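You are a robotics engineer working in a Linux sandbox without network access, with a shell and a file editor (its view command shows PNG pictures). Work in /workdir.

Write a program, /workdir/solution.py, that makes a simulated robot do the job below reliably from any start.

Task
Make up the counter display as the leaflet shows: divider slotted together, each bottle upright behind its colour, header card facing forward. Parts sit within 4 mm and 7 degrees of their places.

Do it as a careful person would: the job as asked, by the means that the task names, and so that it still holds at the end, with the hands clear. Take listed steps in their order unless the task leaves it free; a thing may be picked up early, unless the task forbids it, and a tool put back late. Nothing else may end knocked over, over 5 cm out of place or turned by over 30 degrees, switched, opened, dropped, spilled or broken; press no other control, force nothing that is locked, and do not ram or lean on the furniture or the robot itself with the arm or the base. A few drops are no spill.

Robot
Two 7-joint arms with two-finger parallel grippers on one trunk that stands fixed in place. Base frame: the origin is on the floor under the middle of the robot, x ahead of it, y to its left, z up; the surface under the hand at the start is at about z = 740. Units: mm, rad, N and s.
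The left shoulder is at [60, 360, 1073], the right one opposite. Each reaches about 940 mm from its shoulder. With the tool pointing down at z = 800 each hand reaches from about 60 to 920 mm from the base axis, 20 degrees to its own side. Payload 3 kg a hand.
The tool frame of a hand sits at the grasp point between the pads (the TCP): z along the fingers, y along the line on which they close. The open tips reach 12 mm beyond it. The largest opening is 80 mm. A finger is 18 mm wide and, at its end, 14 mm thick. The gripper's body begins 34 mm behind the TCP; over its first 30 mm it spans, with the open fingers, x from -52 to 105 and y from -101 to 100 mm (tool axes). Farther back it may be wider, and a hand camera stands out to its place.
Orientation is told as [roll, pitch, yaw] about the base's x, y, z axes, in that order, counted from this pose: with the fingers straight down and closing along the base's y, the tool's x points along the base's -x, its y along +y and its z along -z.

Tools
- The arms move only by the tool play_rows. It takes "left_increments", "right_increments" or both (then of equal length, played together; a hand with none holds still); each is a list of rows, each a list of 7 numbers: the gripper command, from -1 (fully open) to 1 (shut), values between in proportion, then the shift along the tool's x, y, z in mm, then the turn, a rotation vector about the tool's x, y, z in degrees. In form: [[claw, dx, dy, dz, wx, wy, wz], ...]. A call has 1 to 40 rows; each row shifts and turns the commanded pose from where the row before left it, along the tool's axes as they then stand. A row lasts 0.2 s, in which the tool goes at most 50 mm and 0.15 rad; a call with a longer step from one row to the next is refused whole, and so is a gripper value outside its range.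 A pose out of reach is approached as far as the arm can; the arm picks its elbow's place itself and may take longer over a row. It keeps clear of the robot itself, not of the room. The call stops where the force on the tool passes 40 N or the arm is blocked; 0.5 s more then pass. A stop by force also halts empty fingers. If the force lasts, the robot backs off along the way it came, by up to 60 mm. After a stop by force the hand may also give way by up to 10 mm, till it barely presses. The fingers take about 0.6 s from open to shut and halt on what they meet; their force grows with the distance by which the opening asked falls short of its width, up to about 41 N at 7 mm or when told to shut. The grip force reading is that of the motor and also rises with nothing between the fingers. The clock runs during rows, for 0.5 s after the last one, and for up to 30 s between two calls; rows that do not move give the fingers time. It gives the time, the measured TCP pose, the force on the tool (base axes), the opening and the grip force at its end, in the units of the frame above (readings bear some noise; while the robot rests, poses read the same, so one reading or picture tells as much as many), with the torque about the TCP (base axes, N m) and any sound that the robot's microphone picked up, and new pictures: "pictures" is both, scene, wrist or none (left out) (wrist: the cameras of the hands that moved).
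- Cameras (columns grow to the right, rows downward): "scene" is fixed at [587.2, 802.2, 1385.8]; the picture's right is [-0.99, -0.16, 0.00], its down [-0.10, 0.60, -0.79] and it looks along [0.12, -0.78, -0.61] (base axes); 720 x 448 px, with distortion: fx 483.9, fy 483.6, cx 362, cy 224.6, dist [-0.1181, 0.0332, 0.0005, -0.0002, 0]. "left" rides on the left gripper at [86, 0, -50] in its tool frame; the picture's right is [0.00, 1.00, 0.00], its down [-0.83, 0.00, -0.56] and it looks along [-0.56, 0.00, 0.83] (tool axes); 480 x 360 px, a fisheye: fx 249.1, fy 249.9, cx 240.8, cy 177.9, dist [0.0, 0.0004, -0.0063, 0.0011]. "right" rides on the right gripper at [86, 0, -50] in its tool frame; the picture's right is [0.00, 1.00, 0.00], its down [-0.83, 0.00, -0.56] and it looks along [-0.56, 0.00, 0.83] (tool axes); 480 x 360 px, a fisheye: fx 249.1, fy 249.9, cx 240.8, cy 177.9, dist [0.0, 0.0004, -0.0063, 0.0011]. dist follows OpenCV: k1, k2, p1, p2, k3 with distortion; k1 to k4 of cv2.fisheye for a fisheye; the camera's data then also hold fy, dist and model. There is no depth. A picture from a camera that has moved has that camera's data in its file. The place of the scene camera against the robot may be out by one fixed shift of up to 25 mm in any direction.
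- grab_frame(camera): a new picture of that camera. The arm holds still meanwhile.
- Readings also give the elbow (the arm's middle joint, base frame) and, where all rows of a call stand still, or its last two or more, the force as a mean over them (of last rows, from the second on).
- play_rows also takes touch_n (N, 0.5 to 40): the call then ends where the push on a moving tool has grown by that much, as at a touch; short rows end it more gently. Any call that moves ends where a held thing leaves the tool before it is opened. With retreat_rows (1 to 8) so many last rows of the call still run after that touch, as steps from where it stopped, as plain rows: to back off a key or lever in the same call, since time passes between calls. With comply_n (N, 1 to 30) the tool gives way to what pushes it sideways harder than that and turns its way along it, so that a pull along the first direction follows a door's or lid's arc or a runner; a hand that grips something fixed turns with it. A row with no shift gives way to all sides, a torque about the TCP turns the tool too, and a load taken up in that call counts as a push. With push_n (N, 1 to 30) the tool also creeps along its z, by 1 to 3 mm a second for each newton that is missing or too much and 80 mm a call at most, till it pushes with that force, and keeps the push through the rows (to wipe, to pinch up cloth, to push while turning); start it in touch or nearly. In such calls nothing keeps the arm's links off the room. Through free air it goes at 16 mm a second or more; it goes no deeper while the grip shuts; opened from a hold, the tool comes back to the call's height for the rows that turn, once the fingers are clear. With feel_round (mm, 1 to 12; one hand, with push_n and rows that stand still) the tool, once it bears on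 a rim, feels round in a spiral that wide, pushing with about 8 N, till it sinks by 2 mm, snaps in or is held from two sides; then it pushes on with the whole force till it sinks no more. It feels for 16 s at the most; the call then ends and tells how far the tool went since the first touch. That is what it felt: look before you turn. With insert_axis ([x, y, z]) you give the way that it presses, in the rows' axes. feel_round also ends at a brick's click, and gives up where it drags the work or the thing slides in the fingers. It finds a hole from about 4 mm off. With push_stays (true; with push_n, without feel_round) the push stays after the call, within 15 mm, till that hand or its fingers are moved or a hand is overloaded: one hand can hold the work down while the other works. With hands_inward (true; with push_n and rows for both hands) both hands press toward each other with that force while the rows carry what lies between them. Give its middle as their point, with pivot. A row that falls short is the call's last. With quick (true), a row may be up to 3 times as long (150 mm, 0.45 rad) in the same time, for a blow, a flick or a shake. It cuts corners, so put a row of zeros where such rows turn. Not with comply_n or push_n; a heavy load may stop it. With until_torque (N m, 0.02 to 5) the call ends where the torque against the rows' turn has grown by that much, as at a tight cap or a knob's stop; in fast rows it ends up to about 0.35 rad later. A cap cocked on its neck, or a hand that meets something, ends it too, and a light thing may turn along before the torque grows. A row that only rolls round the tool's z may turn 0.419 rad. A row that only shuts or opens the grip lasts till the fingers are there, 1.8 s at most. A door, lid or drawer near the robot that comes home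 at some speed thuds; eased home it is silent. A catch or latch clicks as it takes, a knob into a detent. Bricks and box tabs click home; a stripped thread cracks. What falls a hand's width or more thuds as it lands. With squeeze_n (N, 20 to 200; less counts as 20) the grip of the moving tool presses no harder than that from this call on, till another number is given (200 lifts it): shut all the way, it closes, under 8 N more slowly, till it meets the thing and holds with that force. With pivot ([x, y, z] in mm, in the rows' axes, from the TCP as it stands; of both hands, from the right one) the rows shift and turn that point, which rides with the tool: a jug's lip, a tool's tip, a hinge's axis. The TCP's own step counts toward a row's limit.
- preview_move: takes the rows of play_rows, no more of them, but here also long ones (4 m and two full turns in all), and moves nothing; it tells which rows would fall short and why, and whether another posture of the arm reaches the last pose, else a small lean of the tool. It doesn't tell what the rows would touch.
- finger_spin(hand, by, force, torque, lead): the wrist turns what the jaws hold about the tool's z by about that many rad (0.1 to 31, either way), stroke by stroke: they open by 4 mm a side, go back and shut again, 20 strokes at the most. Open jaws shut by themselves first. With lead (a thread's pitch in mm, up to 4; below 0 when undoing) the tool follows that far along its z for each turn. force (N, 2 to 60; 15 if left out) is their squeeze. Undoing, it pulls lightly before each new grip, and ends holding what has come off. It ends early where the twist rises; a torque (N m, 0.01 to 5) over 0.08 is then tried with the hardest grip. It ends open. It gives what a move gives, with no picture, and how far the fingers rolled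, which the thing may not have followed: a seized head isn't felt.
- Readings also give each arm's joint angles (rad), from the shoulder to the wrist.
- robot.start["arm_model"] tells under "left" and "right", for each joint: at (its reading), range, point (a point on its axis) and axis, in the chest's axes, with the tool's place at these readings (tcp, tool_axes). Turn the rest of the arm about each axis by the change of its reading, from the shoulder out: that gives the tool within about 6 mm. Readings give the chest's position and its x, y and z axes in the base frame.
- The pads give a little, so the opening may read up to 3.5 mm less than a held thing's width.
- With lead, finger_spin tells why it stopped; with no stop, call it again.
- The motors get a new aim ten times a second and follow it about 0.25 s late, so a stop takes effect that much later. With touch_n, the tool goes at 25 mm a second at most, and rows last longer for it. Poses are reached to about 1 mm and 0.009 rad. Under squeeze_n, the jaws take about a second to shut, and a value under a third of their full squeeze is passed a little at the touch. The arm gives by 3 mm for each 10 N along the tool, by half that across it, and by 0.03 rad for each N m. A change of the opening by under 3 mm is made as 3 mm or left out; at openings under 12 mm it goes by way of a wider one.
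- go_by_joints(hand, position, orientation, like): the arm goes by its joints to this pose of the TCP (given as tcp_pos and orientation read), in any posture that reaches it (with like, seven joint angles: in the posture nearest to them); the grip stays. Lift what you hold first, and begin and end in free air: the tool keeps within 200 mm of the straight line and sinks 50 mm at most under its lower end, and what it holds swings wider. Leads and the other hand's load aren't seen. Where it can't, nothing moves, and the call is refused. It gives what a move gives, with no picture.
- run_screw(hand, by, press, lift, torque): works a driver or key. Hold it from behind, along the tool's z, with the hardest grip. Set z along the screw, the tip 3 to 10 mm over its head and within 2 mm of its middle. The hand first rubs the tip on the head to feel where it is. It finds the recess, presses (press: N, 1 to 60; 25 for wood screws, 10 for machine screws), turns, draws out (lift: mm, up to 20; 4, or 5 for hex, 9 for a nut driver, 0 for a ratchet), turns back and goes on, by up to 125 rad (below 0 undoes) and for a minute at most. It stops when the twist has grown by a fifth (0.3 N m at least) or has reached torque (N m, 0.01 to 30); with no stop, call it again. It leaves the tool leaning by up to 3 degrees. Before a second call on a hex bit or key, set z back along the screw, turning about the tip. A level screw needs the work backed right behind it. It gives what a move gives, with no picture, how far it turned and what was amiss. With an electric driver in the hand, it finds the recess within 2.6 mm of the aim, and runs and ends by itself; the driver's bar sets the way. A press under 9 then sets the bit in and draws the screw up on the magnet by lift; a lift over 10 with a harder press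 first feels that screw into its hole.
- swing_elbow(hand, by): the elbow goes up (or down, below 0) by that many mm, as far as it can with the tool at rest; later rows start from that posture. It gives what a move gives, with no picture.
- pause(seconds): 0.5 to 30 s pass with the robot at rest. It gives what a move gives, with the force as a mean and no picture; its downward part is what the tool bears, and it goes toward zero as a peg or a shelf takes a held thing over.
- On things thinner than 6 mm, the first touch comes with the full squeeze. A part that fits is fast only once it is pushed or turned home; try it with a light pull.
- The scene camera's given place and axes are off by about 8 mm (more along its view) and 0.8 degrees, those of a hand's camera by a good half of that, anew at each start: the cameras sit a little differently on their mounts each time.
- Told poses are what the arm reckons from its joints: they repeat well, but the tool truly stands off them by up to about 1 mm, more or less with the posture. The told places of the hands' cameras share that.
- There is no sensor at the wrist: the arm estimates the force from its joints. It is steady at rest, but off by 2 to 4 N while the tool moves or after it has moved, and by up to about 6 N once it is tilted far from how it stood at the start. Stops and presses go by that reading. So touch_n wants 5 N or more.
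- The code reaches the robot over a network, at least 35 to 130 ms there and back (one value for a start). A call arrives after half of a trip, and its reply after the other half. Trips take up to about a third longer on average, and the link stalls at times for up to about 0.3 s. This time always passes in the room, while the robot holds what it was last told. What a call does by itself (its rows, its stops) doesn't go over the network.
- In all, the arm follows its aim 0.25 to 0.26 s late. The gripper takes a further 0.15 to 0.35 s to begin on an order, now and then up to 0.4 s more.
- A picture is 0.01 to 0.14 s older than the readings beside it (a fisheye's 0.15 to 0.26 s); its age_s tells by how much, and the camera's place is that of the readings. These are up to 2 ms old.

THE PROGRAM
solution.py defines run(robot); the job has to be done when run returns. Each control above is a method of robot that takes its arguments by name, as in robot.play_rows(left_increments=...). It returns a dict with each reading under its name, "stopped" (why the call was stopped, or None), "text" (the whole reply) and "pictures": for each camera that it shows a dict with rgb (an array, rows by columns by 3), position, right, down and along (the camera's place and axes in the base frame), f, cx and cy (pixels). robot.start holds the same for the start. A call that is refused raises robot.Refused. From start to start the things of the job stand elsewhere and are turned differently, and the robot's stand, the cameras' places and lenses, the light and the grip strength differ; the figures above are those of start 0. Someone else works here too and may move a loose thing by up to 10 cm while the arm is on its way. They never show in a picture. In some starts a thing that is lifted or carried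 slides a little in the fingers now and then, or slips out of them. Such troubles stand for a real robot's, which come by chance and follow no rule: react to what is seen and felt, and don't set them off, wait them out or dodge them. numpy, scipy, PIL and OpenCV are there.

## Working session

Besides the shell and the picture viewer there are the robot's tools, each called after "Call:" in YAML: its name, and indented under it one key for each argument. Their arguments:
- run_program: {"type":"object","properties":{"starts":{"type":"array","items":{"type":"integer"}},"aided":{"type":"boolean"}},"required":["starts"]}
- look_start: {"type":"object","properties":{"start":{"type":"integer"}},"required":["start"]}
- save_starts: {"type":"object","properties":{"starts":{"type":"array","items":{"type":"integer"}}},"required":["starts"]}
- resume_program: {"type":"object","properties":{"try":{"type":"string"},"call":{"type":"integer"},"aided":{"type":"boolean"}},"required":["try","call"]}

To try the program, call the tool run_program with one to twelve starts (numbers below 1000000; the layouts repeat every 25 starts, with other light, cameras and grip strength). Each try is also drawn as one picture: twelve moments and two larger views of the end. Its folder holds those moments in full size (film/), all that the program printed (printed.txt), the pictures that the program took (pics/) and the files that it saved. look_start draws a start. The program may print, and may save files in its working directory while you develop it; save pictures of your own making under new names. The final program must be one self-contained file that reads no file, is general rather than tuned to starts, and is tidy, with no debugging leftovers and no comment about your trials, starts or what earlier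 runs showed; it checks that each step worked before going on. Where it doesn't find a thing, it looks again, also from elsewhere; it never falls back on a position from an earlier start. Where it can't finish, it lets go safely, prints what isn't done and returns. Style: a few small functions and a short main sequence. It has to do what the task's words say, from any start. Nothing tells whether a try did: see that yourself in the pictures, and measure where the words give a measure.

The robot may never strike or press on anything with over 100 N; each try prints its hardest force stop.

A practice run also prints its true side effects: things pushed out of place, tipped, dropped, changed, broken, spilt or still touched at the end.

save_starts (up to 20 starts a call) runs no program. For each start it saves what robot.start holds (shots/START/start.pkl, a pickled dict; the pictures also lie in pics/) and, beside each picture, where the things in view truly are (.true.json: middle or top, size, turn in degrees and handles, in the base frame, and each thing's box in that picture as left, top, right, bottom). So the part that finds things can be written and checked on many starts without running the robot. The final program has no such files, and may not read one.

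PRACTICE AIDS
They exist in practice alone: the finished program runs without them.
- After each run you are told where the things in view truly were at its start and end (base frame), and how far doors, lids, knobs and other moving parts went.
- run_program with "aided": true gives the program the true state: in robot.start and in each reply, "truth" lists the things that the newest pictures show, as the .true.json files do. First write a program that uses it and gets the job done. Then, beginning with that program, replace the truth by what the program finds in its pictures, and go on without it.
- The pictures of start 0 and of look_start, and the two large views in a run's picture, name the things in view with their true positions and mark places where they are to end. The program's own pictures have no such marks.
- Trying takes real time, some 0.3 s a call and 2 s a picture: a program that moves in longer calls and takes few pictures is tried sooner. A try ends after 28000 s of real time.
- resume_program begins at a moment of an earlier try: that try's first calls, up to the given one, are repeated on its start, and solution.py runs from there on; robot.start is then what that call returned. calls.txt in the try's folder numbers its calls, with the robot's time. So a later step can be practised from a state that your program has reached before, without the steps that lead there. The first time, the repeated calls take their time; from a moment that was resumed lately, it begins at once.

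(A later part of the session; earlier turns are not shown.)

```bash
cd /workdir; cat src/p3*.py src/p4*.py
```

```text
# ---------------------------------------------------------------- seeing

HUES = {'table': (-0.095, 0.02), 'white': (0.0, 0.015), 'brown': (0.075, 0.115), 'orange': (0.09, 0.215),
        'pink': (0.13, 0.02), 'purple': (0.10, -0.11), 'blue': (-0.13, -0.18)}


def hue_of(rgb):
    red, green, blue = np.moveaxis(rgb, -1, 0)
    return np.stack([red - green, (red + green) / 2 - blue], -1) / (red + green + blue + 20)[..., None]


class View:
    """A picture of a hand's fisheye camera, with the camera's corrected pose."""

    def __init__(self, picture, mount, blockers):
        self.lens = picture
        self.told = np.eye(4)
        self.told[:3] = np.transpose([picture[key] for key in ('right', 'down', 'along', 'position')])
        self.camera = self.told @ mount
        self.blockers = blockers
        self.rgb = picture['rgb'].astype(np.float32)
        self.smooth = cv2.GaussianBlur(self.rgb, (0, 0), 0.6)
        hues = hue_of(self.smooth)
        self.warmth = np.tanh((hues @ np.float32([1.5, 1]) - 0.04) / 0.2)
        nearest = np.linalg.norm(hues[:, :, None] - np.float32(list(HUES.values())), axis=3).argmin(2)
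        self.masks = {name: np.float32(nearest == index) for index, name in enumerate(HUES)}
        self.masks['white'] *= self.smooth.mean(2) > 0.75 * np.median(self.smooth)
        self.unexplained = np.ones_like(self.warmth)

    def project(self, points, camera=None):
        x, y, z = apply(inverse(self.camera if camera is None else camera), points).T
        radius = np.hypot(x, y) + 1e-9
        angle = np.arctan2(radius, z)
        scale = angle * np.polyval([*self.lens['dist'][::-1], 1], np.minimum(angle, 1.3) ** 2) / radius
        return np.c_[self.lens['cx'] + self.lens['f'] * x * scale, self.lens['cy'] + self.lens['fy'] * y * scale]

    def sees(self, points, blockers=()):
        pixels = self.project(points)
        rows, columns = self.rgb.shape[:2]
        seen = ((pixels > 4) & (pixels < (columns - 5, rows - 5))).all(1)
        seen &= np.linalg.norm(pixels - (columns / 2, rows / 2), axis=1) < 0.53 * columns
        for shape, place in (*self.blockers, *blockers):
            local = inverse(place)
            seen[seen] = ~shape.hides(apply(local, self.camera[:3, 3]), apply(local, points[seen]), 0.7)
        return seen

    def share(self, colour, points):
        """How many of these points, of those in the picture, show this colour (0 to 1)."""
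        points = points[self.sees(points)]
        return float(sample(self.masks[colour], self.project(points)[None]).mean()) if len(points) else 0.0

    def erase(self, shape, place):
        """Leaves a thing that has been found out of later searches, so that it isn't taken for another."""
        hull = cv2.convexHull(np.int32(self.project(apply(place, shape.points)).clip(-999, 999)))
        cv2.fillConvexPoly(self.unexplained, hull, 0)
        cv2.polylines(self.unexplained, [hull], True, 0, 5)

    def outline(self, shape, place, blockers=()):
        """The points of the shape's edges that this view shows and their directions, in the shape's frame."""
        points, tangents = shape.outline(apply(inverse(place), self.camera[:3, 3]))
        seen = self.sees(apply(place, points), blockers)
        return points[seen], tangents[seen]


def sample(image, pixels):
    pixels = pixels.astype(np.float32)
    return cv2.remap(image, pixels[..., 0], pixels[..., 1], cv2.INTER_LINEAR, borderMode=cv2.BORDER_REPLICATE)


def silhouette(view, shape, place, points, tangents):
    """Those edge points that have the shape on one side only, directed so that it is always the same side."""
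    eye = apply(inverse(place), view.camera[:3, 3])
    side = np.cross(tangents, points - eye)
    side *= 0.5 / (np.linalg.norm(side, axis=1, keepdims=True) + 1e-9)
    left, right = (shape.hides(eye, eye + 9 * (points + sign * side - eye)) for sign in (1, -1))
    return points[left != right], (tangents * np.where(left, -1, 1)[:, None])[left != right]


def edge_profiles(view, shape, place, free, blockers, width, by_colour):
    """Edge strength across each visible edge point, how far each free number moves it across, and its direction.

    With by_colour, only the border between a yellow or brown shape and its background counts.
    """
    points, tangents = view.outline(shape, place, blockers)
    if by_colour:
        points, tangents = silhouette(view, shape, place, points, tangents)
    if len(points) < 12:
        return None
    pixels = view.project(apply(place, points))
    along = view.project(apply(place, points + tangents)) - pixels
    normals = along[:, ::-1] * (1, -1) / (np.linalg.norm(along, axis=1, keepdims=True) + 1e-9)
    nudges = [view.project(apply(shifted(place, [axis], 0.1), points)) for axis in free]
    slopes = np.transpose([((nudged - pixels) * normals).sum(1) / 0.1 for nudged in nudges])
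    across = pixels[:, None] + np.arange(-width - 0.5, width + 0.6, 0.25)[:, None] * normals[:, None]
    if by_colour:
        warmth = sample(view.warmth, across)
        contrast = np.maximum(warmth[:, :-4] - warmth[:, 4:], 0)
    else:
        colours = sample(view.smooth, across)
        change = uniform_filter1d(colours[:, 4:] - colours[:, :-4], 3, axis=0)
        contrast = np.linalg.norm(change, axis=2) / (np.linalg.norm(colours[:, 2:-2], axis=2) + 40)
    return contrast / (contrast + 0.1), slopes, tangents


def shifted(place, axes, amounts):
    change = np.zeros(6)
    change[list(axes)] = amounts
    return place @ pose(*change)


def search_edges(view, shape, place, spans, blockers=(), by_colour=False):
    """The pose within the spans (a dict by axis) at which the shape's edges lie best on those of the picture."""
    width = 30
    found = edge_profiles(view, shape, place, spans, blockers, width, by_colour)
    if found is None:
        return place
    strength, slopes, _ = (each[::1 + len(found[0]) // 250] for each in found)
    strength = strength - uniform_filter1d(strength, 29, axis=1)
    limits = np.array(list(spans.values()), float)
    steps = np.maximum(1 / (np.percentile(np.abs(slopes), 80, axis=0) + 1e-6), limits / 14)
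    trials = grid(*(np.arange(-count, count + 1) for count in limits // steps)) * steps
    columns = np.clip(np.rint((trials @ slopes.T + width) * 4).astype(int), 0, 8 * width)
    return shifted(place, spans, trials[strength[np.arange(len(slopes)), columns].sum(1).argmax()])


def fit(view, shape, place, free, blockers=(), by_colour=False):
    """Fits the free numbers of the pose to the picture. Gives the pose and the share of edges that match."""
    for tolerance in (8, 6, 4, 2, 1) if by_colour else (1.2, 0.9, 0.7, 0.5, 0.5):
        width = int(2 + 2 * tolerance)
        found = edge_profiles(view, shape, place, free, blockers, width, by_colour)
        if found is None:
            return place, 0.0
        strength, slopes, _ = found
        offsets = np.arange(1 - 4 * width, 4 * width) / 4
        before, here, after = strength[:, :-2], strength[:, 1:-1], strength[:, 2:]
        appeal = here * (here >= before) * (here > after) * np.exp(-0.5 * (offsets / (2 * tolerance)) ** 2)
        best = np.arange(len(here)), appeal.argmax(1)
        error = offsets[best[1]] + ((after - before) / (8 * (2 * here - before - after) + 1e-9))[best].clip(-0.2, 0.2)
        weighted = slopes.T * appeal[best] / (1 + (error / tolerance) ** 2)
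        place = shifted(place, free, np.linalg.solve(weighted @ slopes + 0.02 * np.eye(len(free)), weighted @ error))
    return place, float(np.mean((np.abs(error) < 0.9) & (appeal[best] > 0.15)))


def best(results):
    """Of several (pose, quality) pairs, the one of the highest quality."""
    return max(results, key=lambda result: result[1])


def agreement(view, shape, place, blockers):
    """How well the picture bears out a yellow or brown thing at this pose, along its worse direction (0 to 1)."""
    shares = []
    for by_colour in (False, True):
        found = edge_profiles(view, shape, place, [X], blockers, 4, by_colour)
        if found is None:
            return 0.0
        strength, _, tangents = found
        near, far = strength[:, 11:22].max(1), strength.max(1) * 0.8 if by_colour else strength[:, [10, 22]].mean(1)
        matched = near > np.maximum(far, 0.2)
        shares.append(min((matched[along].sum() + 2) / (along.sum() + 4) for along in np.abs(tangents.T[:2]) > 0.9))
    return float(np.mean(shares))


def calibrate(sightings, box):
    """The camera's mounting error and the box's pose that best explain the sightings, and the mean misfit in pixels.

    A sighting is a view, points of the box and the pixels at which that view shows them.
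    """
    def misfit(guess):
        mount, place = pose(*guess[:6]), pose(*guess[6:8], TABLE, yaw=guess[8])
        errors = [view.project(apply(place, points), view.told @ mount) - pixels for view, points, pixels in sightings]
        return np.r_[np.concatenate(errors).ravel(), guess[:3] * 0.4, guess[3:6] * 4]

    result = least_squares(misfit, np.r_[np.zeros(6), numbers(box)[[X, Y, YAW]]], loss='cauchy', f_scale=0.5)
    return pose(*result.x[:6]), pose(*result.x[6:8], TABLE, yaw=result.x[8]), float(np.abs(result.fun).mean())


class Plan:
    """The colours that the views show over a patch of the table, as maps by colour and height."""

    def __init__(self, views, low, high, step):
        self.views, self.step = views, step
        self.xs, self.ys = (np.arange(a, b, step) for a, b in zip(low, high))
        self.pixels, self.voices, self.maps = {}, {}, {}

    def layer(self, colour, height):
        if height not in self.pixels:
            points = grid(self.xs, self.ys, [TABLE + height])
            self.pixels[height] = [view.project(points).reshape(len(self.xs), -1, 2) for view in self.views]
            self.voices[height] = np.array([sample(view.unexplained, pixels) * view.sees(points).reshape(len(self.xs), -1)
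                                            for view, pixels in zip(self.views, self.pixels[height])])
        if (colour, height) not in self.maps:
            voices = self.voices[height]
            votes = voices * [sample(view.masks['table' if colour == 'clear' else colour], pixels)
                              for view, pixels in zip(self.views, self.pixels[height])]
            self.maps[colour, height] = (np.maximum(votes.max(0), 0.7 - voices.sum(0)) if colour == 'clear' else
                                         votes.sum(0) / np.maximum(voices.sum(0), min(len(self.views), 1.5)))
        return self.maps[colour, height]

    def scores(self, pattern, yaw):
        """How well the pattern, a list of (colour, weight, points at one height), fits at each place."""
        total = 0
        for colour, weight, points in pattern:
            cells = np.rint(apply(pose(yaw=yaw), points)[:, :2] / self.step).astype(int)
            half = np.abs(cells).max()
            kernel = np.zeros((2 * half + 1, 2 * half + 1), np.float32)
            np.add.at(kernel, tuple((cells + half).T), weight / len(cells))
            total += cv2.filter2D(self.layer(colour, points[0, 2]), -1, kernel, borderType=cv2.BORDER_CONSTANT)
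        margin = int(30 / self.step)
        return np.pad(total[margin:-margin, margin:-margin], margin)

    def best(self, pattern, yaws):
        """The pose on the table at which the pattern fits best, and its score."""
        scores = np.array([self.scores(pattern, yaw) for yaw in yaws])
        turn, row, column = np.unravel_index(scores.argmax(), scores.shape)
        return pose(self.xs[row], self.ys[column], TABLE, yaw=yaws[turn]), float(scores.max())

    def bottles(self, yaws):
        """The bottles on the patch as (colour, pose), those that stand before those that lie at these yaws."""
        kinds = [(colour, standing_pattern(colour), 0, pose()) for colour in BOTTLE_COLOURS]
        kinds += [(colour, lying_pattern(colour), yaw, LYING) for colour in BOTTLE_COLOURS for yaw in yaws]
        scores, found = np.array([self.scores(pattern, yaw) for _, pattern, yaw, _ in kinds]), []
        standing = scores[:len(BOTTLE_COLOURS)]
        standing[standing > 1.08] += 0.15
        while scores.max() > 1.08:
            kind, row, column = np.unravel_index(scores.argmax(), scores.shape)
            colour, _, yaw, posture = kinds[kind]
            place = pose(self.xs[row], self.ys[column], TABLE, yaw=yaw) @ posture
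            log('  seen', colour, place[:2, 3], yaw if posture is LYING else '', float(scores.max()))  #D
            found.append((colour, place))
            for x, y, _ in apply(place, grid([0], [0], [15, 57, 90])):
                scores[:, np.hypot(self.xs[:, None] - x, self.ys - y) < 38] = 0
        return found

    def fixtures(self):
        """Points on the large things that hide the table in every view, such as the leaflet, which leans back."""
        hidden = cv2.medianBlur(np.uint8(self.layer('clear', 0) < 0.5), 7)
        hidden = cv2.morphologyEx(hidden, cv2.MORPH_OPEN, np.ones((55 // self.step, 115 // self.step), np.uint8))
        depth = (hidden * np.cumsum(hidden, 0) * self.step).ravel()
        return np.c_[grid(self.xs, self.ys), TABLE + 10 + 1.6 * depth][(depth > 0) & (depth < 160)][::3]

# ---------------------------------------------------------------- moving

UPPER_ARM, FOREARM = 327, 393


class Unfinished(Exception):
    """A step that could not be done."""


class Setback(Exception):
    """Something that calls for another attempt at a step."""


class Arm:
    """One arm with its gripper, its camera and what it holds."""

    def __init__(self, robot, side):
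        self.robot, self.side, self.other = robot, side, None
        self.outward = 1 if side == 'left' else -1
        self.shoulder = np.array([60, 360 * self.outward, 1073])
        self.aside = pose(400, 500 * self.outward, 1060)
        self.mount = np.eye(4)
        self.claw = -1.0
        self.load = self.in_hand = None
        self.glances = itertools.cycle((0, 30, -30))
        self.read(robot.start)
        self.aim = self.pose

    def read(self, reply):
        self.pose = pose(*reply[self.side + '_tcp_pos'], *np.degrees(reply[self.side + '_orientation']))
        self.gap = reply[self.side + '_finger_gap']

    def bearing(self, hands):
        return np.degrees(np.arctan2(hands[..., 1, 3] - self.shoulder[1], hands[..., 0, 3] - self.shoulder[0]))

    def twist(self, hands):
        """How far the wrist is turned from the middle of its range at these hand poses."""
        return wrap(heading(hands) - self.bearing(hands) + 45 * self.outward)

    def wrist(self, hands):
        """Where the forearm ends at these hand poses: behind the hand and off its axis, toward the shoulder."""
        axis = hands[..., :3, 2]
        to_shoulder = self.shoulder - hands[..., :3, 3]
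        radial = to_shoulder - (to_shoulder * axis).sum(-1, keepdims=True) * axis
        return hands[..., :3, 3] + 207 * axis + 88 * radial / np.linalg.norm(radial, axis=-1, keepdims=True)

    def bend(self, hands):
        """How far the hand points inward of the forearm at these poses, with the elbow on top."""
        x, y, z = np.moveaxis(self.wrist(hands) - self.shoulder, -1, 0)
        level, direct = np.hypot(x, y), np.sqrt(x * x + y * y + z * z)
        at_wrist = np.arccos(np.minimum((direct ** 2 + FOREARM ** 2 - UPPER_ARM ** 2) / (2 * direct * FOREARM), 1))
        lean = np.arctan2(-(hands[..., 0, 2] * x + hands[..., 1, 2] * y) / level, hands[..., 2, 2])
        return 78 + np.degrees(np.arctan2(z, level) - at_wrist - lean)

    def strain(self, hands, margin=0):
        """How far these hand poses lie beyond the arm's comfortable reach, twist and bend (0 where they don't)."""
        stretch = np.linalg.norm(self.wrist(hands) - self.shoulder, axis=-1)
        excesses = stretch + margin - 700, np.abs(self.twist(hands)) - 155, -28 - self.bend(hands)
        return np.maximum(excesses, 0).sum(0)

    def within_reach(self, hand):
        """The nearest pose to this one that the arm takes comfortably."""
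        hand = hand.copy()
        for _ in range(150):
            twist = self.twist(hand)
            hand[:3, :3] = pose(yaw=np.clip(twist, -154, 154) - twist)[:3, :3] @ hand[:3, :3]
            if np.linalg.norm(self.wrist(hand) - self.shoulder) <= 700:
                break
            hand[:2, 3] += (self.shoulder[:2] - hand[:2, 3]) * 0.004
        return hand

    def way(self, start, end, step):
        """Poses from start to end, with the wrist turning the way round that its range allows."""
        def parts(hand):
            lean = Rotation.from_matrix((hand @ pose(yaw=-heading(hand)))[:3, :3]).as_rotvec(degrees=True)
            return np.r_[hand[:3, 3], lean[:2], self.twist(hand) + self.bearing(hand) - 45 * self.outward]

        def whole(x, y, z, about_x, about_y, yaw):
            lean = Rotation.from_rotvec([about_x, about_y, 0], degrees=True).as_matrix()
            hand = pose(x, y, z, yaw=yaw)
            hand[:3, :3] = lean @ hand[:3, :3]
            return hand

        first, last = parts(start), parts(end)
        count = max(np.linalg.norm((last - first)[:3]) / step, np.abs(last - first)[3:].sum() / min(8, step / 2), 1)
        return [whole(*each) for each in np.linspace(first, last, int(np.ceil(count)) + 1)[1:]]

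    def is_at(self, hand):
        return np.abs(numbers(inverse(hand) @ self.pose) * (1, 1, 1, 3, 3, 3)).max() < 3.5

    def move(self, *targets, step=40, **options):
        """Moves through the targets in straight lines. Tells whether it got there without a stop."""
        path = [self.aim]
        for target in targets:
            path += self.way(path[-1], target, step)
        for first in range(0, len(path) - 1, 40):
            piece, rows = path[first:first + 41], []
            for before, after in zip(piece, piece[1:]):
                change = inverse(before) @ after
                turn = Rotation.from_matrix(change[:3, :3]).as_rotvec(degrees=True)
                rows.append([self.claw, *(np.r_[change[:3, 3], turn] * (-1, 1, -1, -1, 1, -1)).tolist()])
            reply = self.robot.play_rows(**{self.side + '_increments': rows}, **options)
            self.read(reply)
            error = numbers(inverse(piece[-1]) @ self.pose)
            astray = bool(reply['stopped']) or not self.is_at(piece[-1])
            self.aim = self.pose if astray else piece[-1] @ pose(*0.25 * error)
            log(' ', self.side[0], numbers(piece[-1]), 'e', error, 'g', self.gap, 'F', reply[self.side + '_ft_force'], reply['stopped'] or ('ASTRAY' if astray else ''))  #D
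            if self.load and self.claw == 1 and self.gap < 0.8:
                self.load = None
                raise Setback(f'something slipped out of the {self.side} hand')
            if astray:
                return False
        return True

    def go(self, *targets, step=40):
        """A move through free air, which has to arrive."""
        if not self.move(*targets, step=step):
            nearest = np.argmin([apart(target, self.pose) for target in targets])
            if not self.move(*targets[nearest:], step=step):
                raise Unfinished(f'the {self.side} arm is held up')

    def open(self, gap, **options):
        if self.claw != 1 - gap / 40:
            self.claw = 1 - gap / 40
            self.move(self.aim, **options)

    def rise(self, height, step=40):
        if self.aim[2, 3] < height - 2:
            self.go(self.within_reach(at_height(self.aim, height)), step=step)

    def get_ready(self, gap):
        """Opens the empty hand so far, once it is above everything on the table."""
        self.rise(990)
        self.open(gap)

    def is_near(self, target):
        """Whether the target lies just about straight above or below the hand."""
        offset = np.abs(target - self.aim)
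        return offset[:2, 3].max() < 8 and offset[:3, :3].max() < 0.1

    def swing(self, hand):
        """Goes by the joints to a pose high over the table, so that the elbow comes back to its place on top."""
        posture = -self.outward * self.bearing(hand), 20, 0, 105, 0, 70, self.outward * self.twist(hand) - 45
        with contextlib.suppress(self.robot.Refused):
            self.read(self.robot.go_by_joints(hand=self.side, position=hand[:3, 3].tolist(),
                                              orientation=np.radians(numbers(hand)[3:]).tolist(),
                                              like=np.radians(posture).tolist()))
            self.aim = self.pose
        log(' ', self.side[0], 'swing', numbers(hand), 'e', numbers(inverse(hand) @ self.pose), '' if self.is_at(hand) else 'MISSED')  #D
        if not self.is_at(hand):
            self.go(hand)

    def travel(self, target):
        """Goes up, over everything on the table, and down to the target, with the other arm out of the way."""
        if target is not self.aside:
            self.other.park()
        height, step = 1035 if self.load is HEADER else 990, 30 if self.load else 40
        above = self.within_reach(at_height(target, max(height, target[2, 3])))
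        if not self.is_near(target):
            self.rise(height, step)
            if self.load:
                self.go(above, step=step)
            else:
                self.swing(above)
        if not self.is_at(target):
            self.go(target, step=step)

    def park(self):
        if apart(self.pose, self.aside) > 10:
            self.travel(self.aside)

    def look(self):
        self.robot.pause(seconds=0.5)
        picture = self.robot.grab_frame(camera=self.side)['pictures'][self.side]
        return View(picture, self.mount, [(hand_in_view(self.gap), self.pose)])

    def carried(self):
        return [(self.load, self.pose @ self.in_hand)] if self.load else []

    def holding(self, place):
        """The hand pose at which the load has this pose."""
        return place @ inverse(self.in_hand)
```

```bash
cd /workdir; cat src/p5*.py
```

```text
# ---------------------------------------------------------------- what is where

class Holder:
    """The box or the stand: its pose, and the poses in its frame of the parts that are in it."""

    def __init__(self, name, shape, pattern):
        self.name, self.shape, self.pattern = name, shape, pattern
        self.place = self.home = self.settled = None
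        self.parts, self.shifted = {}, False

    def contents(self, but=None):
        return [(CARDS.get(name, BOTTLE), self.place @ local) for name, local in self.parts.items() if name != but]

    def things(self, but=None):
        return [(self.shape, self.place)] * (self is not but) + self.contents(but)


class Bottle:
    def __init__(self, colour, place):
        self.colour, self.place = colour, place

    def middle(self):
        return self.place @ pose(z=57)


class Scene:
    """What is known of the table."""

    def __init__(self):
        self.box, self.stand = Holder('box', BOX, BOX_PATTERN), Holder('stand', STAND, STAND_PATTERN)
        self.stand.parts = {name: pose(0, y, 8) for name, y in zip(CARDS, SLOTS)}
        self.bottles, self.misses, self.handled, self.homes = [], [], set(), {}
        self.labels, self.spots, self.fixtures = None, None, np.empty((0, 3))

    def missing(self, colour):
        """How many bottles of this colour are neither in the box nor known to be on the table."""
        placed = [self.labels[cell[1]] for cell in self.box.parts if cell not in CARDS]
        return len(ROWS) - (placed + [bottle.colour for bottle in self.bottles]).count(colour)

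    def loose(self, but=None):
        return [(BOTTLE, bottle.place) for bottle in self.bottles if bottle is not but]

    def things(self, but=None):
        """Everything as (shape, pose) pairs, but for one holder, part or bottle."""
        return self.box.things(but) + self.stand.things(but) + self.loose(but)

    def obstacles(self, but=None):
        return np.r_[cloud(self.things(but)), self.fixtures]


def cloud(things):
    """Points that stand for these (shape, pose) pairs as obstacles."""
    return np.concatenate([np.empty((0, 3)), *(apply(place, shape.points[::1 if shape is BOTTLE else 5])
                                               for shape, place in things)])


def crowding(room, places, obstacles):
    """How deep the obstacle points reach into the room at each of these poses."""
    centres = places[..., :2, 3].reshape(-1, 2)
    near = obstacles[((obstacles[:, :2] > centres.min(0) - 190) & (obstacles[:, :2] < centres.max(0) + 190)).all(1)]
    local = (near - places[..., None, :3, 3]) @ places[..., :3, :3]
    return room.depth(local).max(-1, initial=0)


def trouble(arm, hands, obstacles, lift=0, margin=0):
    """0 for hand poses that the arm reaches, also that much higher, without touching anything."""
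    hands = np.asarray(hands)
    low_enough = obstacles[obstacles[:, 2] > hands[..., 2, 3].min() - 45]
    wrist_room = np.linalg.norm(low_enough - arm.wrist(hands)[..., None, :], axis=-1).min(-1, initial=70)
    return (np.maximum(arm.strain(hands, margin), arm.strain(pose(z=lift) @ hands, margin))
            + crowding(HAND_ROOM, hands, low_enough) + 70 - wrist_room)


def facing(arm, place):
    """This place, turned along the arm's bearing."""
    return pose(*place[:3, 3], yaw=arm.bearing(place))


def low_way(arm, scene, target):
    """Hand poses that take the load to above the target, rising no sooner and no higher than the things in its way ask."""
    obstacles, room, height = scene.obstacles(), LOAD_ROOMS[arm.load], arm.aim[2, 3]
    level, way = np.array([arm.aim, *arm.way(arm.aim, at_height(target, height), 25)]), []
    for index in range(1, len(level)):
        for needed in np.arange(height, 1090, 8):
            ahead = np.array([at_height(hand, needed) for hand in level[index - 1:index + 2]])
            loads = ahead @ arm.in_hand
            if (min(apply(load, room.points)[:, 2].min() for load in loads) > TABLE - 6
                    and crowding(HAND_ROOM, ahead, obstacles).max() == crowding(room, loads, obstacles).max() == 0):
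                break
        if index == len(level) - 1:
            needed = max(needed, target[2, 3])
        if needed > height + 1:
            way += [at_height(level[index - 1], each) for each in (height, needed)[index == 1:]]
            height = needed
    return [arm.within_reach(hand) for hand in (*way, at_height(level[-1], height))]


def open_spot(arm, scene):
    """A pose for the held card on the nearest open table, and one from which the other hand's camera faces it there."""
    helper, shape, obstacles = arm.other, arm.load, scene.obstacles()
    lane = np.array([pose(x, 0, 32) for x in (-shape.half_length, 0, shape.half_length)])
    room = np.minimum(KDTree(obstacles[:, :2]).query(scene.spots)[0], scene.spots[:, 0] - scene.spots[0, 0] + 80)
    lack = shape.half_length + 60 - room
    costs = np.linalg.norm(scene.spots - (arm.aim @ arm.in_hand)[:2, 3], axis=1) + 6 * np.maximum(lack, 0)
    for spot in scene.spots[costs.argsort()]:
        sight = facing(helper, pose(*spot, TABLE))
        place, eye = sight @ pose(yaw=-100), sight @ pose(-250, 0, 260, pitch=-30)
        if helper.strain(eye) == 0 and trouble(arm, place @ lane, obstacles, 210).max() == 0:
            return place, eye
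    raise Unfinished('there is no open spot that both arms reach')


def card_places(name):
    """The poses in the box that will do for this card."""
    return [PLACES[name]] if name == 'header' else [PLACES[name], PLACES[name] @ pose(yaw=180)]


def cell_places(row, column):
    """The poses of a bottle in a cell that put the fingers between its neighbours, the camera in front first."""
    return [pose(COLUMNS[column], ROWS[row], FLOOR, yaw=yaw) for yaw in (45, 135, -45, -135)]


def entries(shape, places):
    """For each of these poses in the box, the hand poses that put a thing there: at the end, and tipped on the way in."""
    tipped = pose(z=30, pitch=4 * np.sign(GRIPS[shape][0, 3]))
    return np.array([[place @ GRIPS[shape], place @ tipped @ GRIPS[shape]] for place in places])


def jobs_at_box(scene, left, right):
    """For each arm, the hand poses in the box's frame that it still needs, as groups of equally good choices."""
    cards = [entries(CARDS[name], (card_places(name) * 2)[:2]) for name in CARDS if name not in scene.box.parts]
    cells = [entries(BOTTLE, cell_places(row, column)[:2])[:, :1] for row in (0, 1) for column in (0, 3)]
    return (left, np.array(cards)), (right, np.array(cells))


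def between(start, end, count=7):
    first, last = numbers(start), numbers(end)
    last[YAW] = first[YAW] + wrap(last[YAW] - first[YAW])
    return np.array([pose(*each) for each in np.linspace(first, last, count)])


WALL_GRIPS = [pose(x, y, z, yaw=yaw + turn) for turn in (0, 180) for x, y, z, yaw in (
    *((x, -49, 47, 0) for x in COLUMNS[[1, 2, 0, 3]]), *((x, y, 47, 90) for x in (-91, 91) for y in ROWS),
    *((x, 49, 63, 0) for x in COLUMNS))]


def box_drag(arms, start, end, obstacles):
    """An arm and a grip on a wall by which the box can be slid from start to end, or None."""
    way = between(start, end)
    squeezed = crowding(BOX_ROOM, way, obstacles)
    if squeezed.max() > squeezed[0] + 1:
        return None
    for grip, arm in itertools.product(WALL_GRIPS, arms):
        hands = way @ grip
        if np.ptp(arm.twist(hands)) < 180 and arm.strain(hands).max() == 0 and trouble(arm, hands, obstacles, 130).max() == 0:
            return arm, grip
    return None


def plan_box(scene, left, right, obstacles):
    """The least move of the box after which both arms have reach and room to fill it.

    Gives the trouble that remains, the box's pose, and the arm and grip that slide it there (none: it stays).
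    """
    needs, free = jobs_at_box(scene, left, right), [arm for arm in (left, right) if not arm.load]
    start = scene.box.place
    x, y, _, _, _, yaw = numbers(start)
    front = cloud([(BOX, scene.box.home), (STAND, scene.stand.home), *scene.loose()])[:, 0].min() - 40

    def remaining(box):
        return (sum(trouble(arm, box @ hands, obstacles, 120, 6).max(2).min(1).max() for arm, hands in needs)
                + max(front - apply(box, BOX.points[::20])[:, 0].min(), 0))

    best, least = (start, ()), remaining(start) - 4
    moves = grid(np.arange(-260, 21, 10), np.arange(-200, 201, 10), np.arange(-90, 91, 15))
    efforts = (np.hypot(*moves.T[:2]) + 0.8 * np.abs(moves[:, 2])) / 40
    for effort, (dx, dy, turn) in zip(np.sort(efforts), moves[efforts.argsort()]):
        if effort >= least:
            break
        if max(np.hypot(x + dx - arm.shoulder[0], y + dy - arm.shoulder[1]) for arm in (left, right)) > 800:
            continue
        box = pose(x + dx, y + dy, TABLE, yaw=yaw + turn)
        if effort + sum(arm.strain(box @ hands, 6).max(2).min(1).max() for arm, hands in needs) < least:
            cost = effort + remaining(box)
            if cost < least and (drag := box_drag(free, start, box, obstacles)):
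                best, least = (box, drag), cost
    log('plan', numbers(best[0] @ inverse(pose(x, y, TABLE)))[5] - yaw, (best[0] - start)[:2, 3], remaining(best[0]))  #D
    return remaining(best[0]), *best


def plan_stand(stand, left):
    """Where the stand has to be, drawn along its length, for the left arm to reach all that is in it."""
    grips = np.array([place @ GRIPS[HEADER] for place in (pose(0, SLOTS[4], 8), HEADER_ASIDE)])
    for pull in (0, *range(20, 220, 10)):
        place = stand.place @ pose(y=-pull)
        if left.strain(pose(z=120) @ place @ grips).max() <= (0 if pull else 5):
            break
    return place


def cap_grip(lean):
    """The hand on a bottle's cap, leaning so far from its axis, with the fingertips clear of the bottle's shoulder."""
    angle = np.radians(abs(lean))
    return pose(z=81.5 + 12 * np.cos(angle) + 9 * np.sin(angle), pitch=lean)


def bottle_grip(arm, place, obstacles):
    """The best hand pose for a bottle at this pose, and its drawback: 0 for the best kind of grip without trouble.

    A standing bottle is best taken from above; for a far one the hand leans toward the robot. A lying one is best
    taken aslant from its tip, since it can then be stood up at once, and else from above.
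    """
    if is_upright(place):
        options = [(lean / 100, facing(arm, place) @ pose(yaw=turn) @ cap_grip(lean)) for lean in range(0, 45, 5)
                   for turn in ((180, 165, 195, 150, 210) if lean else (0, 30, -30, 60, -60, 90, -90))]
    else:
        aslant = pose(z=1.5) @ place @ cap_grip(-45)
        options = [(2 * (abs(arm.twist(aslant)) > 110), aslant),
                   *((1, place @ pose(z=z, pitch=-90) @ pose(yaw=turn)) for z in (50, 25, 90) for turn in (0, 180))]
    drawbacks, hands = map(np.array, zip(*options))
    drawbacks = drawbacks + trouble(arm, hands, obstacles, 50)
    return hands[drawbacks.argmin()], drawbacks.min()


def resting_places(arm, spot):
    """The poses on a spot that the load can be given: upright if the hold allows, else a bottle's tip toward the robot."""
    spot = facing(arm, pose(*spot, TABLE))
    if arm.in_hand[2, 2] > 0.5:
        return [spot @ pose(yaw=turn) for turn in (heading(arm.aim) - arm.bearing(arm.aim), 0, 180)]
    return [spot @ pose(yaw=turn) @ (LYING if arm.load is BOTTLE else FLAT) for turn in (180, 135, 225)]


def free_place(arm, scene, near, keep_from):
    """Where to put the load down, so that the hand has room now and a bottle is easily taken again later."""
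    obstacles = scene.obstacles()
    footprints = KDTree(obstacles[:, :2])
    for spot in sorted(scene.spots, key=lambda spot: np.linalg.norm(spot - near[:2, 3])):
        if any(np.linalg.norm(spot - other[:2, 3]) < 220 for other in keep_from):
            continue
        for place in resting_places(arm, spot):
            if (footprints.query(apply(place, arm.load.points)[:, :2])[0].min() > 25
                    and trouble(arm, arm.holding(place), obstacles, 50) == 0
                    and (arm.load is not BOTTLE or bottle_grip(arm, place, obstacles)[1] == 0)):
                return place
    raise Unfinished('there is no free spot on the table')
```

```bash
cd /workdir; cat src/p6*.py
```

```text
# ---------------------------------------------------------------- finding things

def over(arm, place, height, turn=0):
    """A pose from which the arm's camera looks down on this place."""
    return arm.within_reach(pose(*place[:2, 3], height, yaw=heading(place) + turn))


def locate(view, shape, place, blockers, free=ON_TABLE):
    """Fits a yellow or brown thing that stands near this pose. Gives the pose and how well its outline matches."""
    place = search_edges(view, shape, place, {X: 14, Y: 14, YAW: 4}, blockers, by_colour=True)
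    place, quality = fit(view, shape, place, free, blockers, by_colour=True)
    return fit(view, shape, place, free, blockers)[0], quality


def reach(arm, scene, hand):
    """Takes the hand to this pose, keeping what it carries low over the table."""
    if arm.load and not arm.is_near(hand):
        arm.other.park()
        arm.go(*low_way(arm, scene, hand), hand, step=25)
    else:
        arm.travel(hand)


def look_round(arm, *holders):
    """Views that cover the arm's half of the table, and the ground close round these holders."""
    views, turn = [], next(arm.glances)
    hands = [pose(x, y * arm.outward, 1080, yaw=turn) for x, y in ((480, 330), (720, 330), (720, 100), (480, 100))]
    hands += [over(arm, facing(arm, holder.place), 1060, turn + side) for holder in holders for side in (90, -90)]
    arm.get_ready(80)
    for hand in hands:
        arm.travel(hand)
        views.append(arm.look())
    return views


def whole_table(views):
    return Plan(views, (280, -640), (1060, 660), 5)


def erase(views, things):
    for view, thing in itertools.product(views, things):
        view.erase(*thing)


def list_bottles(scene, views, yaws=()):
    """Notes the loose bottles that these views show, the clearest of each colour."""
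    scene.bottles = []
    for colour, place in whole_table(views).bottles(yaws):
        is_fixture = (np.linalg.norm(scene.fixtures[:, :2] - apply(place, (0, 0, 57))[:2], axis=1) < 12).any()
        if scene.missing(colour) and not is_fixture and sum(apart(place, miss) < 25 for miss in scene.misses) < 2:
            scene.bottles.append(Bottle(colour, place))


def survey(left, right, scene):
    """Finds the stand, the box and the bottles, and calibrates both cameras on the box."""
    views = {arm: look_round(arm) for arm in (left, right)}
    all_views = views[left] + views[right]
    for holder in (scene.stand, scene.box):
        holder.place, score = whole_table(all_views).best(holder.pattern, np.arange(-180, 180, 4))
        log(holder.name, numbers(holder.place), score)  #D
        if score < 0.5:
            raise Setback(f'the {holder.name} is not in sight')
        erase(all_views, holder.things())
    list_bottles(scene, all_views)
    first, second = (calibrate_camera(arm, scene, views[arm]) for arm in (right, left))
    if abs(heading(inverse(first) @ second)) > 90:
        raise Setback("the box's front can't be told from its back")
    list_bottles(scene, all_views)
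    if len(scene.bottles) < 2:
        raise Setback('the bottles are not in sight')
    map_table(scene, all_views)
    search(left, scene, scene.stand)
    scene.box.home, scene.stand.home = scene.box.place, scene.stand.place


def map_table(scene, views):
    """Notes the fixtures, the spots where things can be put down, and where the bottles that aren't needed belong."""
    places = np.array([place[:2, 3] for _, place in scene.things()])
    (front, right), (back, left) = places.min(0), places.max(0)
    fixtures = whole_table(views).fixtures()
    scene.fixtures = fixtures[(fixtures[:, 0] > front + 100) & (BOX_ROOM.depth(apply(inverse(scene.box.place), fixtures)) < -25)]
    scene.spots = grid(np.arange(front, back, 15), np.arange(right - 40, left + 170, 15))
    scene.homes = {bottle.colour: bottle.place for bottle in scene.bottles if bottle.colour not in COLOURS}


def sight_box(views, box, blockers):
    """Fits the box in view after view, each time from what the earlier ones have shown.

    Gives the summed quality of the sightings, the camera's mounting error, the box's pose and the misfit.
    """
    mount, misfit, sightings, qualities = np.eye(4), np.inf, {}, {}
    for view in views * 2:
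        view.camera = view.told @ mount
        seen, qualities[view] = locate(view, BOX, box, blockers, range(6))
        points = view.outline(BOX, seen, blockers)[0][::4]
        sightings.pop(view, None)
        if qualities[view] > 0.8 and len(points) > 60:
            sightings[view] = view, points, view.project(apply(seen, points))
            mount, box, misfit = calibrate(list(sightings.values()), box)
    log('sight', np.array(list(qualities.values())), len(sightings))  #D
    return sum(qualities[view] for view in sightings), mount, box, misfit


def calibrate_camera(arm, scene, far_views):
    """Looks at the box from four sides to learn how the camera sits. Gives the box's pose, the right way round."""
    box, views = scene.box, []
    blockers = scene.things(but=box)
    for turn, side, height in ((100, 35, 890), (35, -35, 1040), (-35, 35, 890), (-100, -35, 1040)):
        hand = arm.within_reach(facing(arm, box.place) @ pose(z=height - TABLE, yaw=turn * arm.outward) @ pose(y=side))
        if crowding(HAND_ROOM, hand, cloud(blockers)) > 0:
            hand[2, 3] = 940
        arm.travel(hand)
        views.append(arm.look())
    views = sorted(views, key=lambda view: -view.told[2, 3]) + far_views
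    quality, mount, place, misfit = max((sight_box(views, box.place @ pose(yaw=turn), blockers) for turn in (0, 180)),
                                        key=lambda result: result[0])
    log('mount', numbers(mount), 'box', numbers(place), quality, misfit)  #D
    if quality < 4 or misfit > 1:
        raise Setback(f"the {arm.side} camera's pictures of the box don't agree")
    arm.mount, box.place = mount, place
    for view in views:
        view.camera = view.told @ mount
    return place


def measure(arm, scene, holder, view, place):
    """Where the view shows the box or the stand near this pose, and how sure that is."""
    holder.place, before = place, holder.place
    blockers = scene.things(but=holder) + arm.carried()
    holder.place = before
    place, _ = locate(view, holder.shape, place, blockers)
    return place, agreement(view, holder.shape, place, blockers)


def search(arm, scene, holder):
    """Looks for the box or the stand from high up, all round the place where it was last seen."""
    views, (x, y, _, _, _, yaw) = [], numbers(holder.place)
    for turn in (0, 50, -50, 100, -100):
        arm.travel(over(arm, facing(arm, holder.place), 1060, turn))
        views.append(arm.look())
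        views[-1].blockers += arm.carried()
        erase(views[-1:], [thing for other in (scene.box, scene.stand) if other is not holder for thing in other.things()])
        patch = Plan(views, (x - 260, y - 260), (x + 260, y + 260), 4)
        guesses = holder.place, patch.best(holder.pattern, yaw + np.arange(-45, 46, 3))[0]
        place, sureness = best(measure(arm, scene, holder, views[-1], guess) for guess in guesses)
        log('search', holder.name, numbers(place)[[0, 1, 5]], sureness)  #D
        if sureness > 0.65:
            holder.place = place
            return
    raise Unfinished(f'the {holder.name} is not in sight')


def confirm(arm, scene, holder, hand):
    """Goes to this hand pose and measures the box or the stand from there. Gives the view."""
    for doubt in (0.55, 0):
        reach(arm, scene, hand)
        view, expected = arm.look(), holder.place
        place, sureness = measure(arm, scene, holder, view, expected)
        log('confirm', holder.name, numbers(place)[[0, 1, 5]], 'moved', numbers(inverse(expected) @ place)[[0, 1, 5]], sureness)  #D
        if sureness >= doubt and apart(place, expected) < 7:
            holder.place = place
            return view
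        search(arm, scene, holder)
        if apart(holder.place, expected) > 5:
            break
    raise Setback(f'the {holder.name} is not where it was')


def find_card(arm, scene, holder, name, spot, turn, spans):
    """Measures a card in the box or the stand from above a spot in its frame. Tells whether it is there."""
    shape = CARDS[name]
    arm.get_ready(80)
    for glance in (0, 20, -20):
        hand = over(arm, holder.place @ holder.parts[name] @ spot, 1030 if shape is HEADER else 940, turn + glance)
        view, expected = confirm(arm, scene, holder, hand), holder.place @ holder.parts[name]
        blockers = scene.things(but=name)
        place, quality = fit(view, shape, search_edges(view, shape, expected, spans, blockers), sorted({Y, *spans}), blockers)
        log('find_card', name, numbers(inverse(holder.place) @ place), quality)  #D
        if quality > 0.45:
            if abs((inverse(expected) @ place)[0, 3]) < 2.5:
                place = shifted(place, [X], -(inverse(expected) @ place)[0, 3])
            holder.parts[name] = inverse(holder.place) @ place
            return True
    return False


def find_fallen(arm, scene, name):
    """Looks for a strip that lies flat on the table. Gives it as a thing of its own, with its top toward -y."""
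    shape = CARDS[name]
    corners = zip(apply(FLAT, shape.low), apply(FLAT, shape.high))
    strip = Holder(name, Blocks(*(np.transpose(pair).ravel() for pair in corners)), flat_pattern(shape))
    views = look_round(arm, scene.box, scene.stand)
    erase(views, scene.things())
    strip.place, score = whole_table(views).best(strip.pattern, np.arange(0, 180, 5))
    log('fallen', numbers(strip.place), score)  #D
    if shape is HEADER or score < 0.5:
        raise Setback(f'the {name} was dropped and does not lie where it can be picked up')
    view = confirm(arm, scene, strip, over(arm, facing(arm, strip.place), 900))
    log('sides', [fit(view, strip.shape, strip.place @ pose(yaw=turn), ON_TABLE, scene.things())[1] for turn in (0, 180)])  #D
    strip.place = best(fit(view, strip.shape, strip.place @ pose(yaw=turn), ON_TABLE, scene.things()) for turn in (0, 180))[0]
    return strip


def read_labels(arms, scene):
    """The colours on the box's front, from its -x end."""
    patches = [grid(x + np.arange(-12, 13, 3), [-51.5], np.arange(33, 42, 2)) for x in COLUMNS]
    hues = [np.empty((0, 2))] * len(patches)
    for turn in (0, 35, -35, 60, -60):
        hand = scene.box.place @ pose(y=-50, yaw=90 + turn) @ pose(-60, 0, 200)
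        arm = min(arms, key=lambda arm: arm.strain(hand))
        view = confirm(arm, scene, scene.box, arm.within_reach(hand))
        for index, patch in enumerate(patches):
            points = apply(scene.box.place, patch)
            points = points[view.sees(points, scene.things())]
            if len(points):
                hues[index] = np.r_[hues[index], hue_of(sample(view.smooth, view.project(points)[None])[0])]
        if min(map(len, hues)) > 15:
            seen = [np.median(each, axis=0) for each in hues]
            log('labels', np.array(seen).ravel() * 100)  #D
            return min(itertools.permutations(COLOURS),
                       key=lambda order: np.square(np.subtract(seen, [HUES[colour] for colour in order])).sum())
    raise Unfinished("the colours on the box can't be read")


def find_bottles(arm, scene):
    """Looks over the table anew for the loose bottles, standing or lying."""
    views = look_round(arm, scene.box)
    erase(views, scene.box.things() + scene.stand.things())
    list_bottles(scene, views, range(0, 360, 15))


def measure_bottle(view, colour, place, blockers, span):
    """Where the view shows a bottle near this pose, and how well it matches (0 if the colour is another)."""
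    spans = {X: span, Y: span} if is_upright(place) else {Y: span, Z: span, ROLL: span * 0.7}
    for share in (1, 0.3):
        place = search_edges(view, BOTTLE, place, {axis: share * limit for axis, limit in spans.items()}, blockers)
    place, quality = fit(view, BOTTLE, place, list(spans), blockers)
    log('  bottle', colour, place[:2, 3], quality, view.share(colour, apply(place, ring(10, 88))))  #D
    return place, quality * (view.share(colour, apply(place, ring(10, 88))) > 0.6)


def find_bottle(arm, scene, bottle, hand):
    """Measures a loose bottle from this hand pose."""
    arm.travel(hand)
    view, guesses = arm.look(), [bottle.place]
    if not is_upright(bottle.place):
        guesses.append(bottle.middle() @ pose(roll=180) @ pose(z=-57))
    place, quality = best(measure_bottle(view, bottle.colour, guess, scene.things(but=bottle), 14) for guess in guesses)
    if quality < 0.42:
        scene.misses.append(bottle.place)
        find_bottles(arm, scene)
        raise Setback(f'a {bottle.colour} bottle is not where it was')
    bottle.place = place


def is_filled(arm, scene, cell):
    """Whether a bottle of the right colour is seen to stand in this cell."""
    box = scene.box
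    arm.open(48)
    for height in (45, 100):
        view = confirm(arm, scene, box, box.place @ box.parts[cell] @ GRIPS[BOTTLE] @ pose(z=height))
        expected = box.place @ box.parts[cell]
        place, quality = measure_bottle(view, scene.labels[cell[1]], expected, scene.things(but=cell), 4)
        if quality > 0.35 and apart(place, expected) < 5:
            return True
    return False
```

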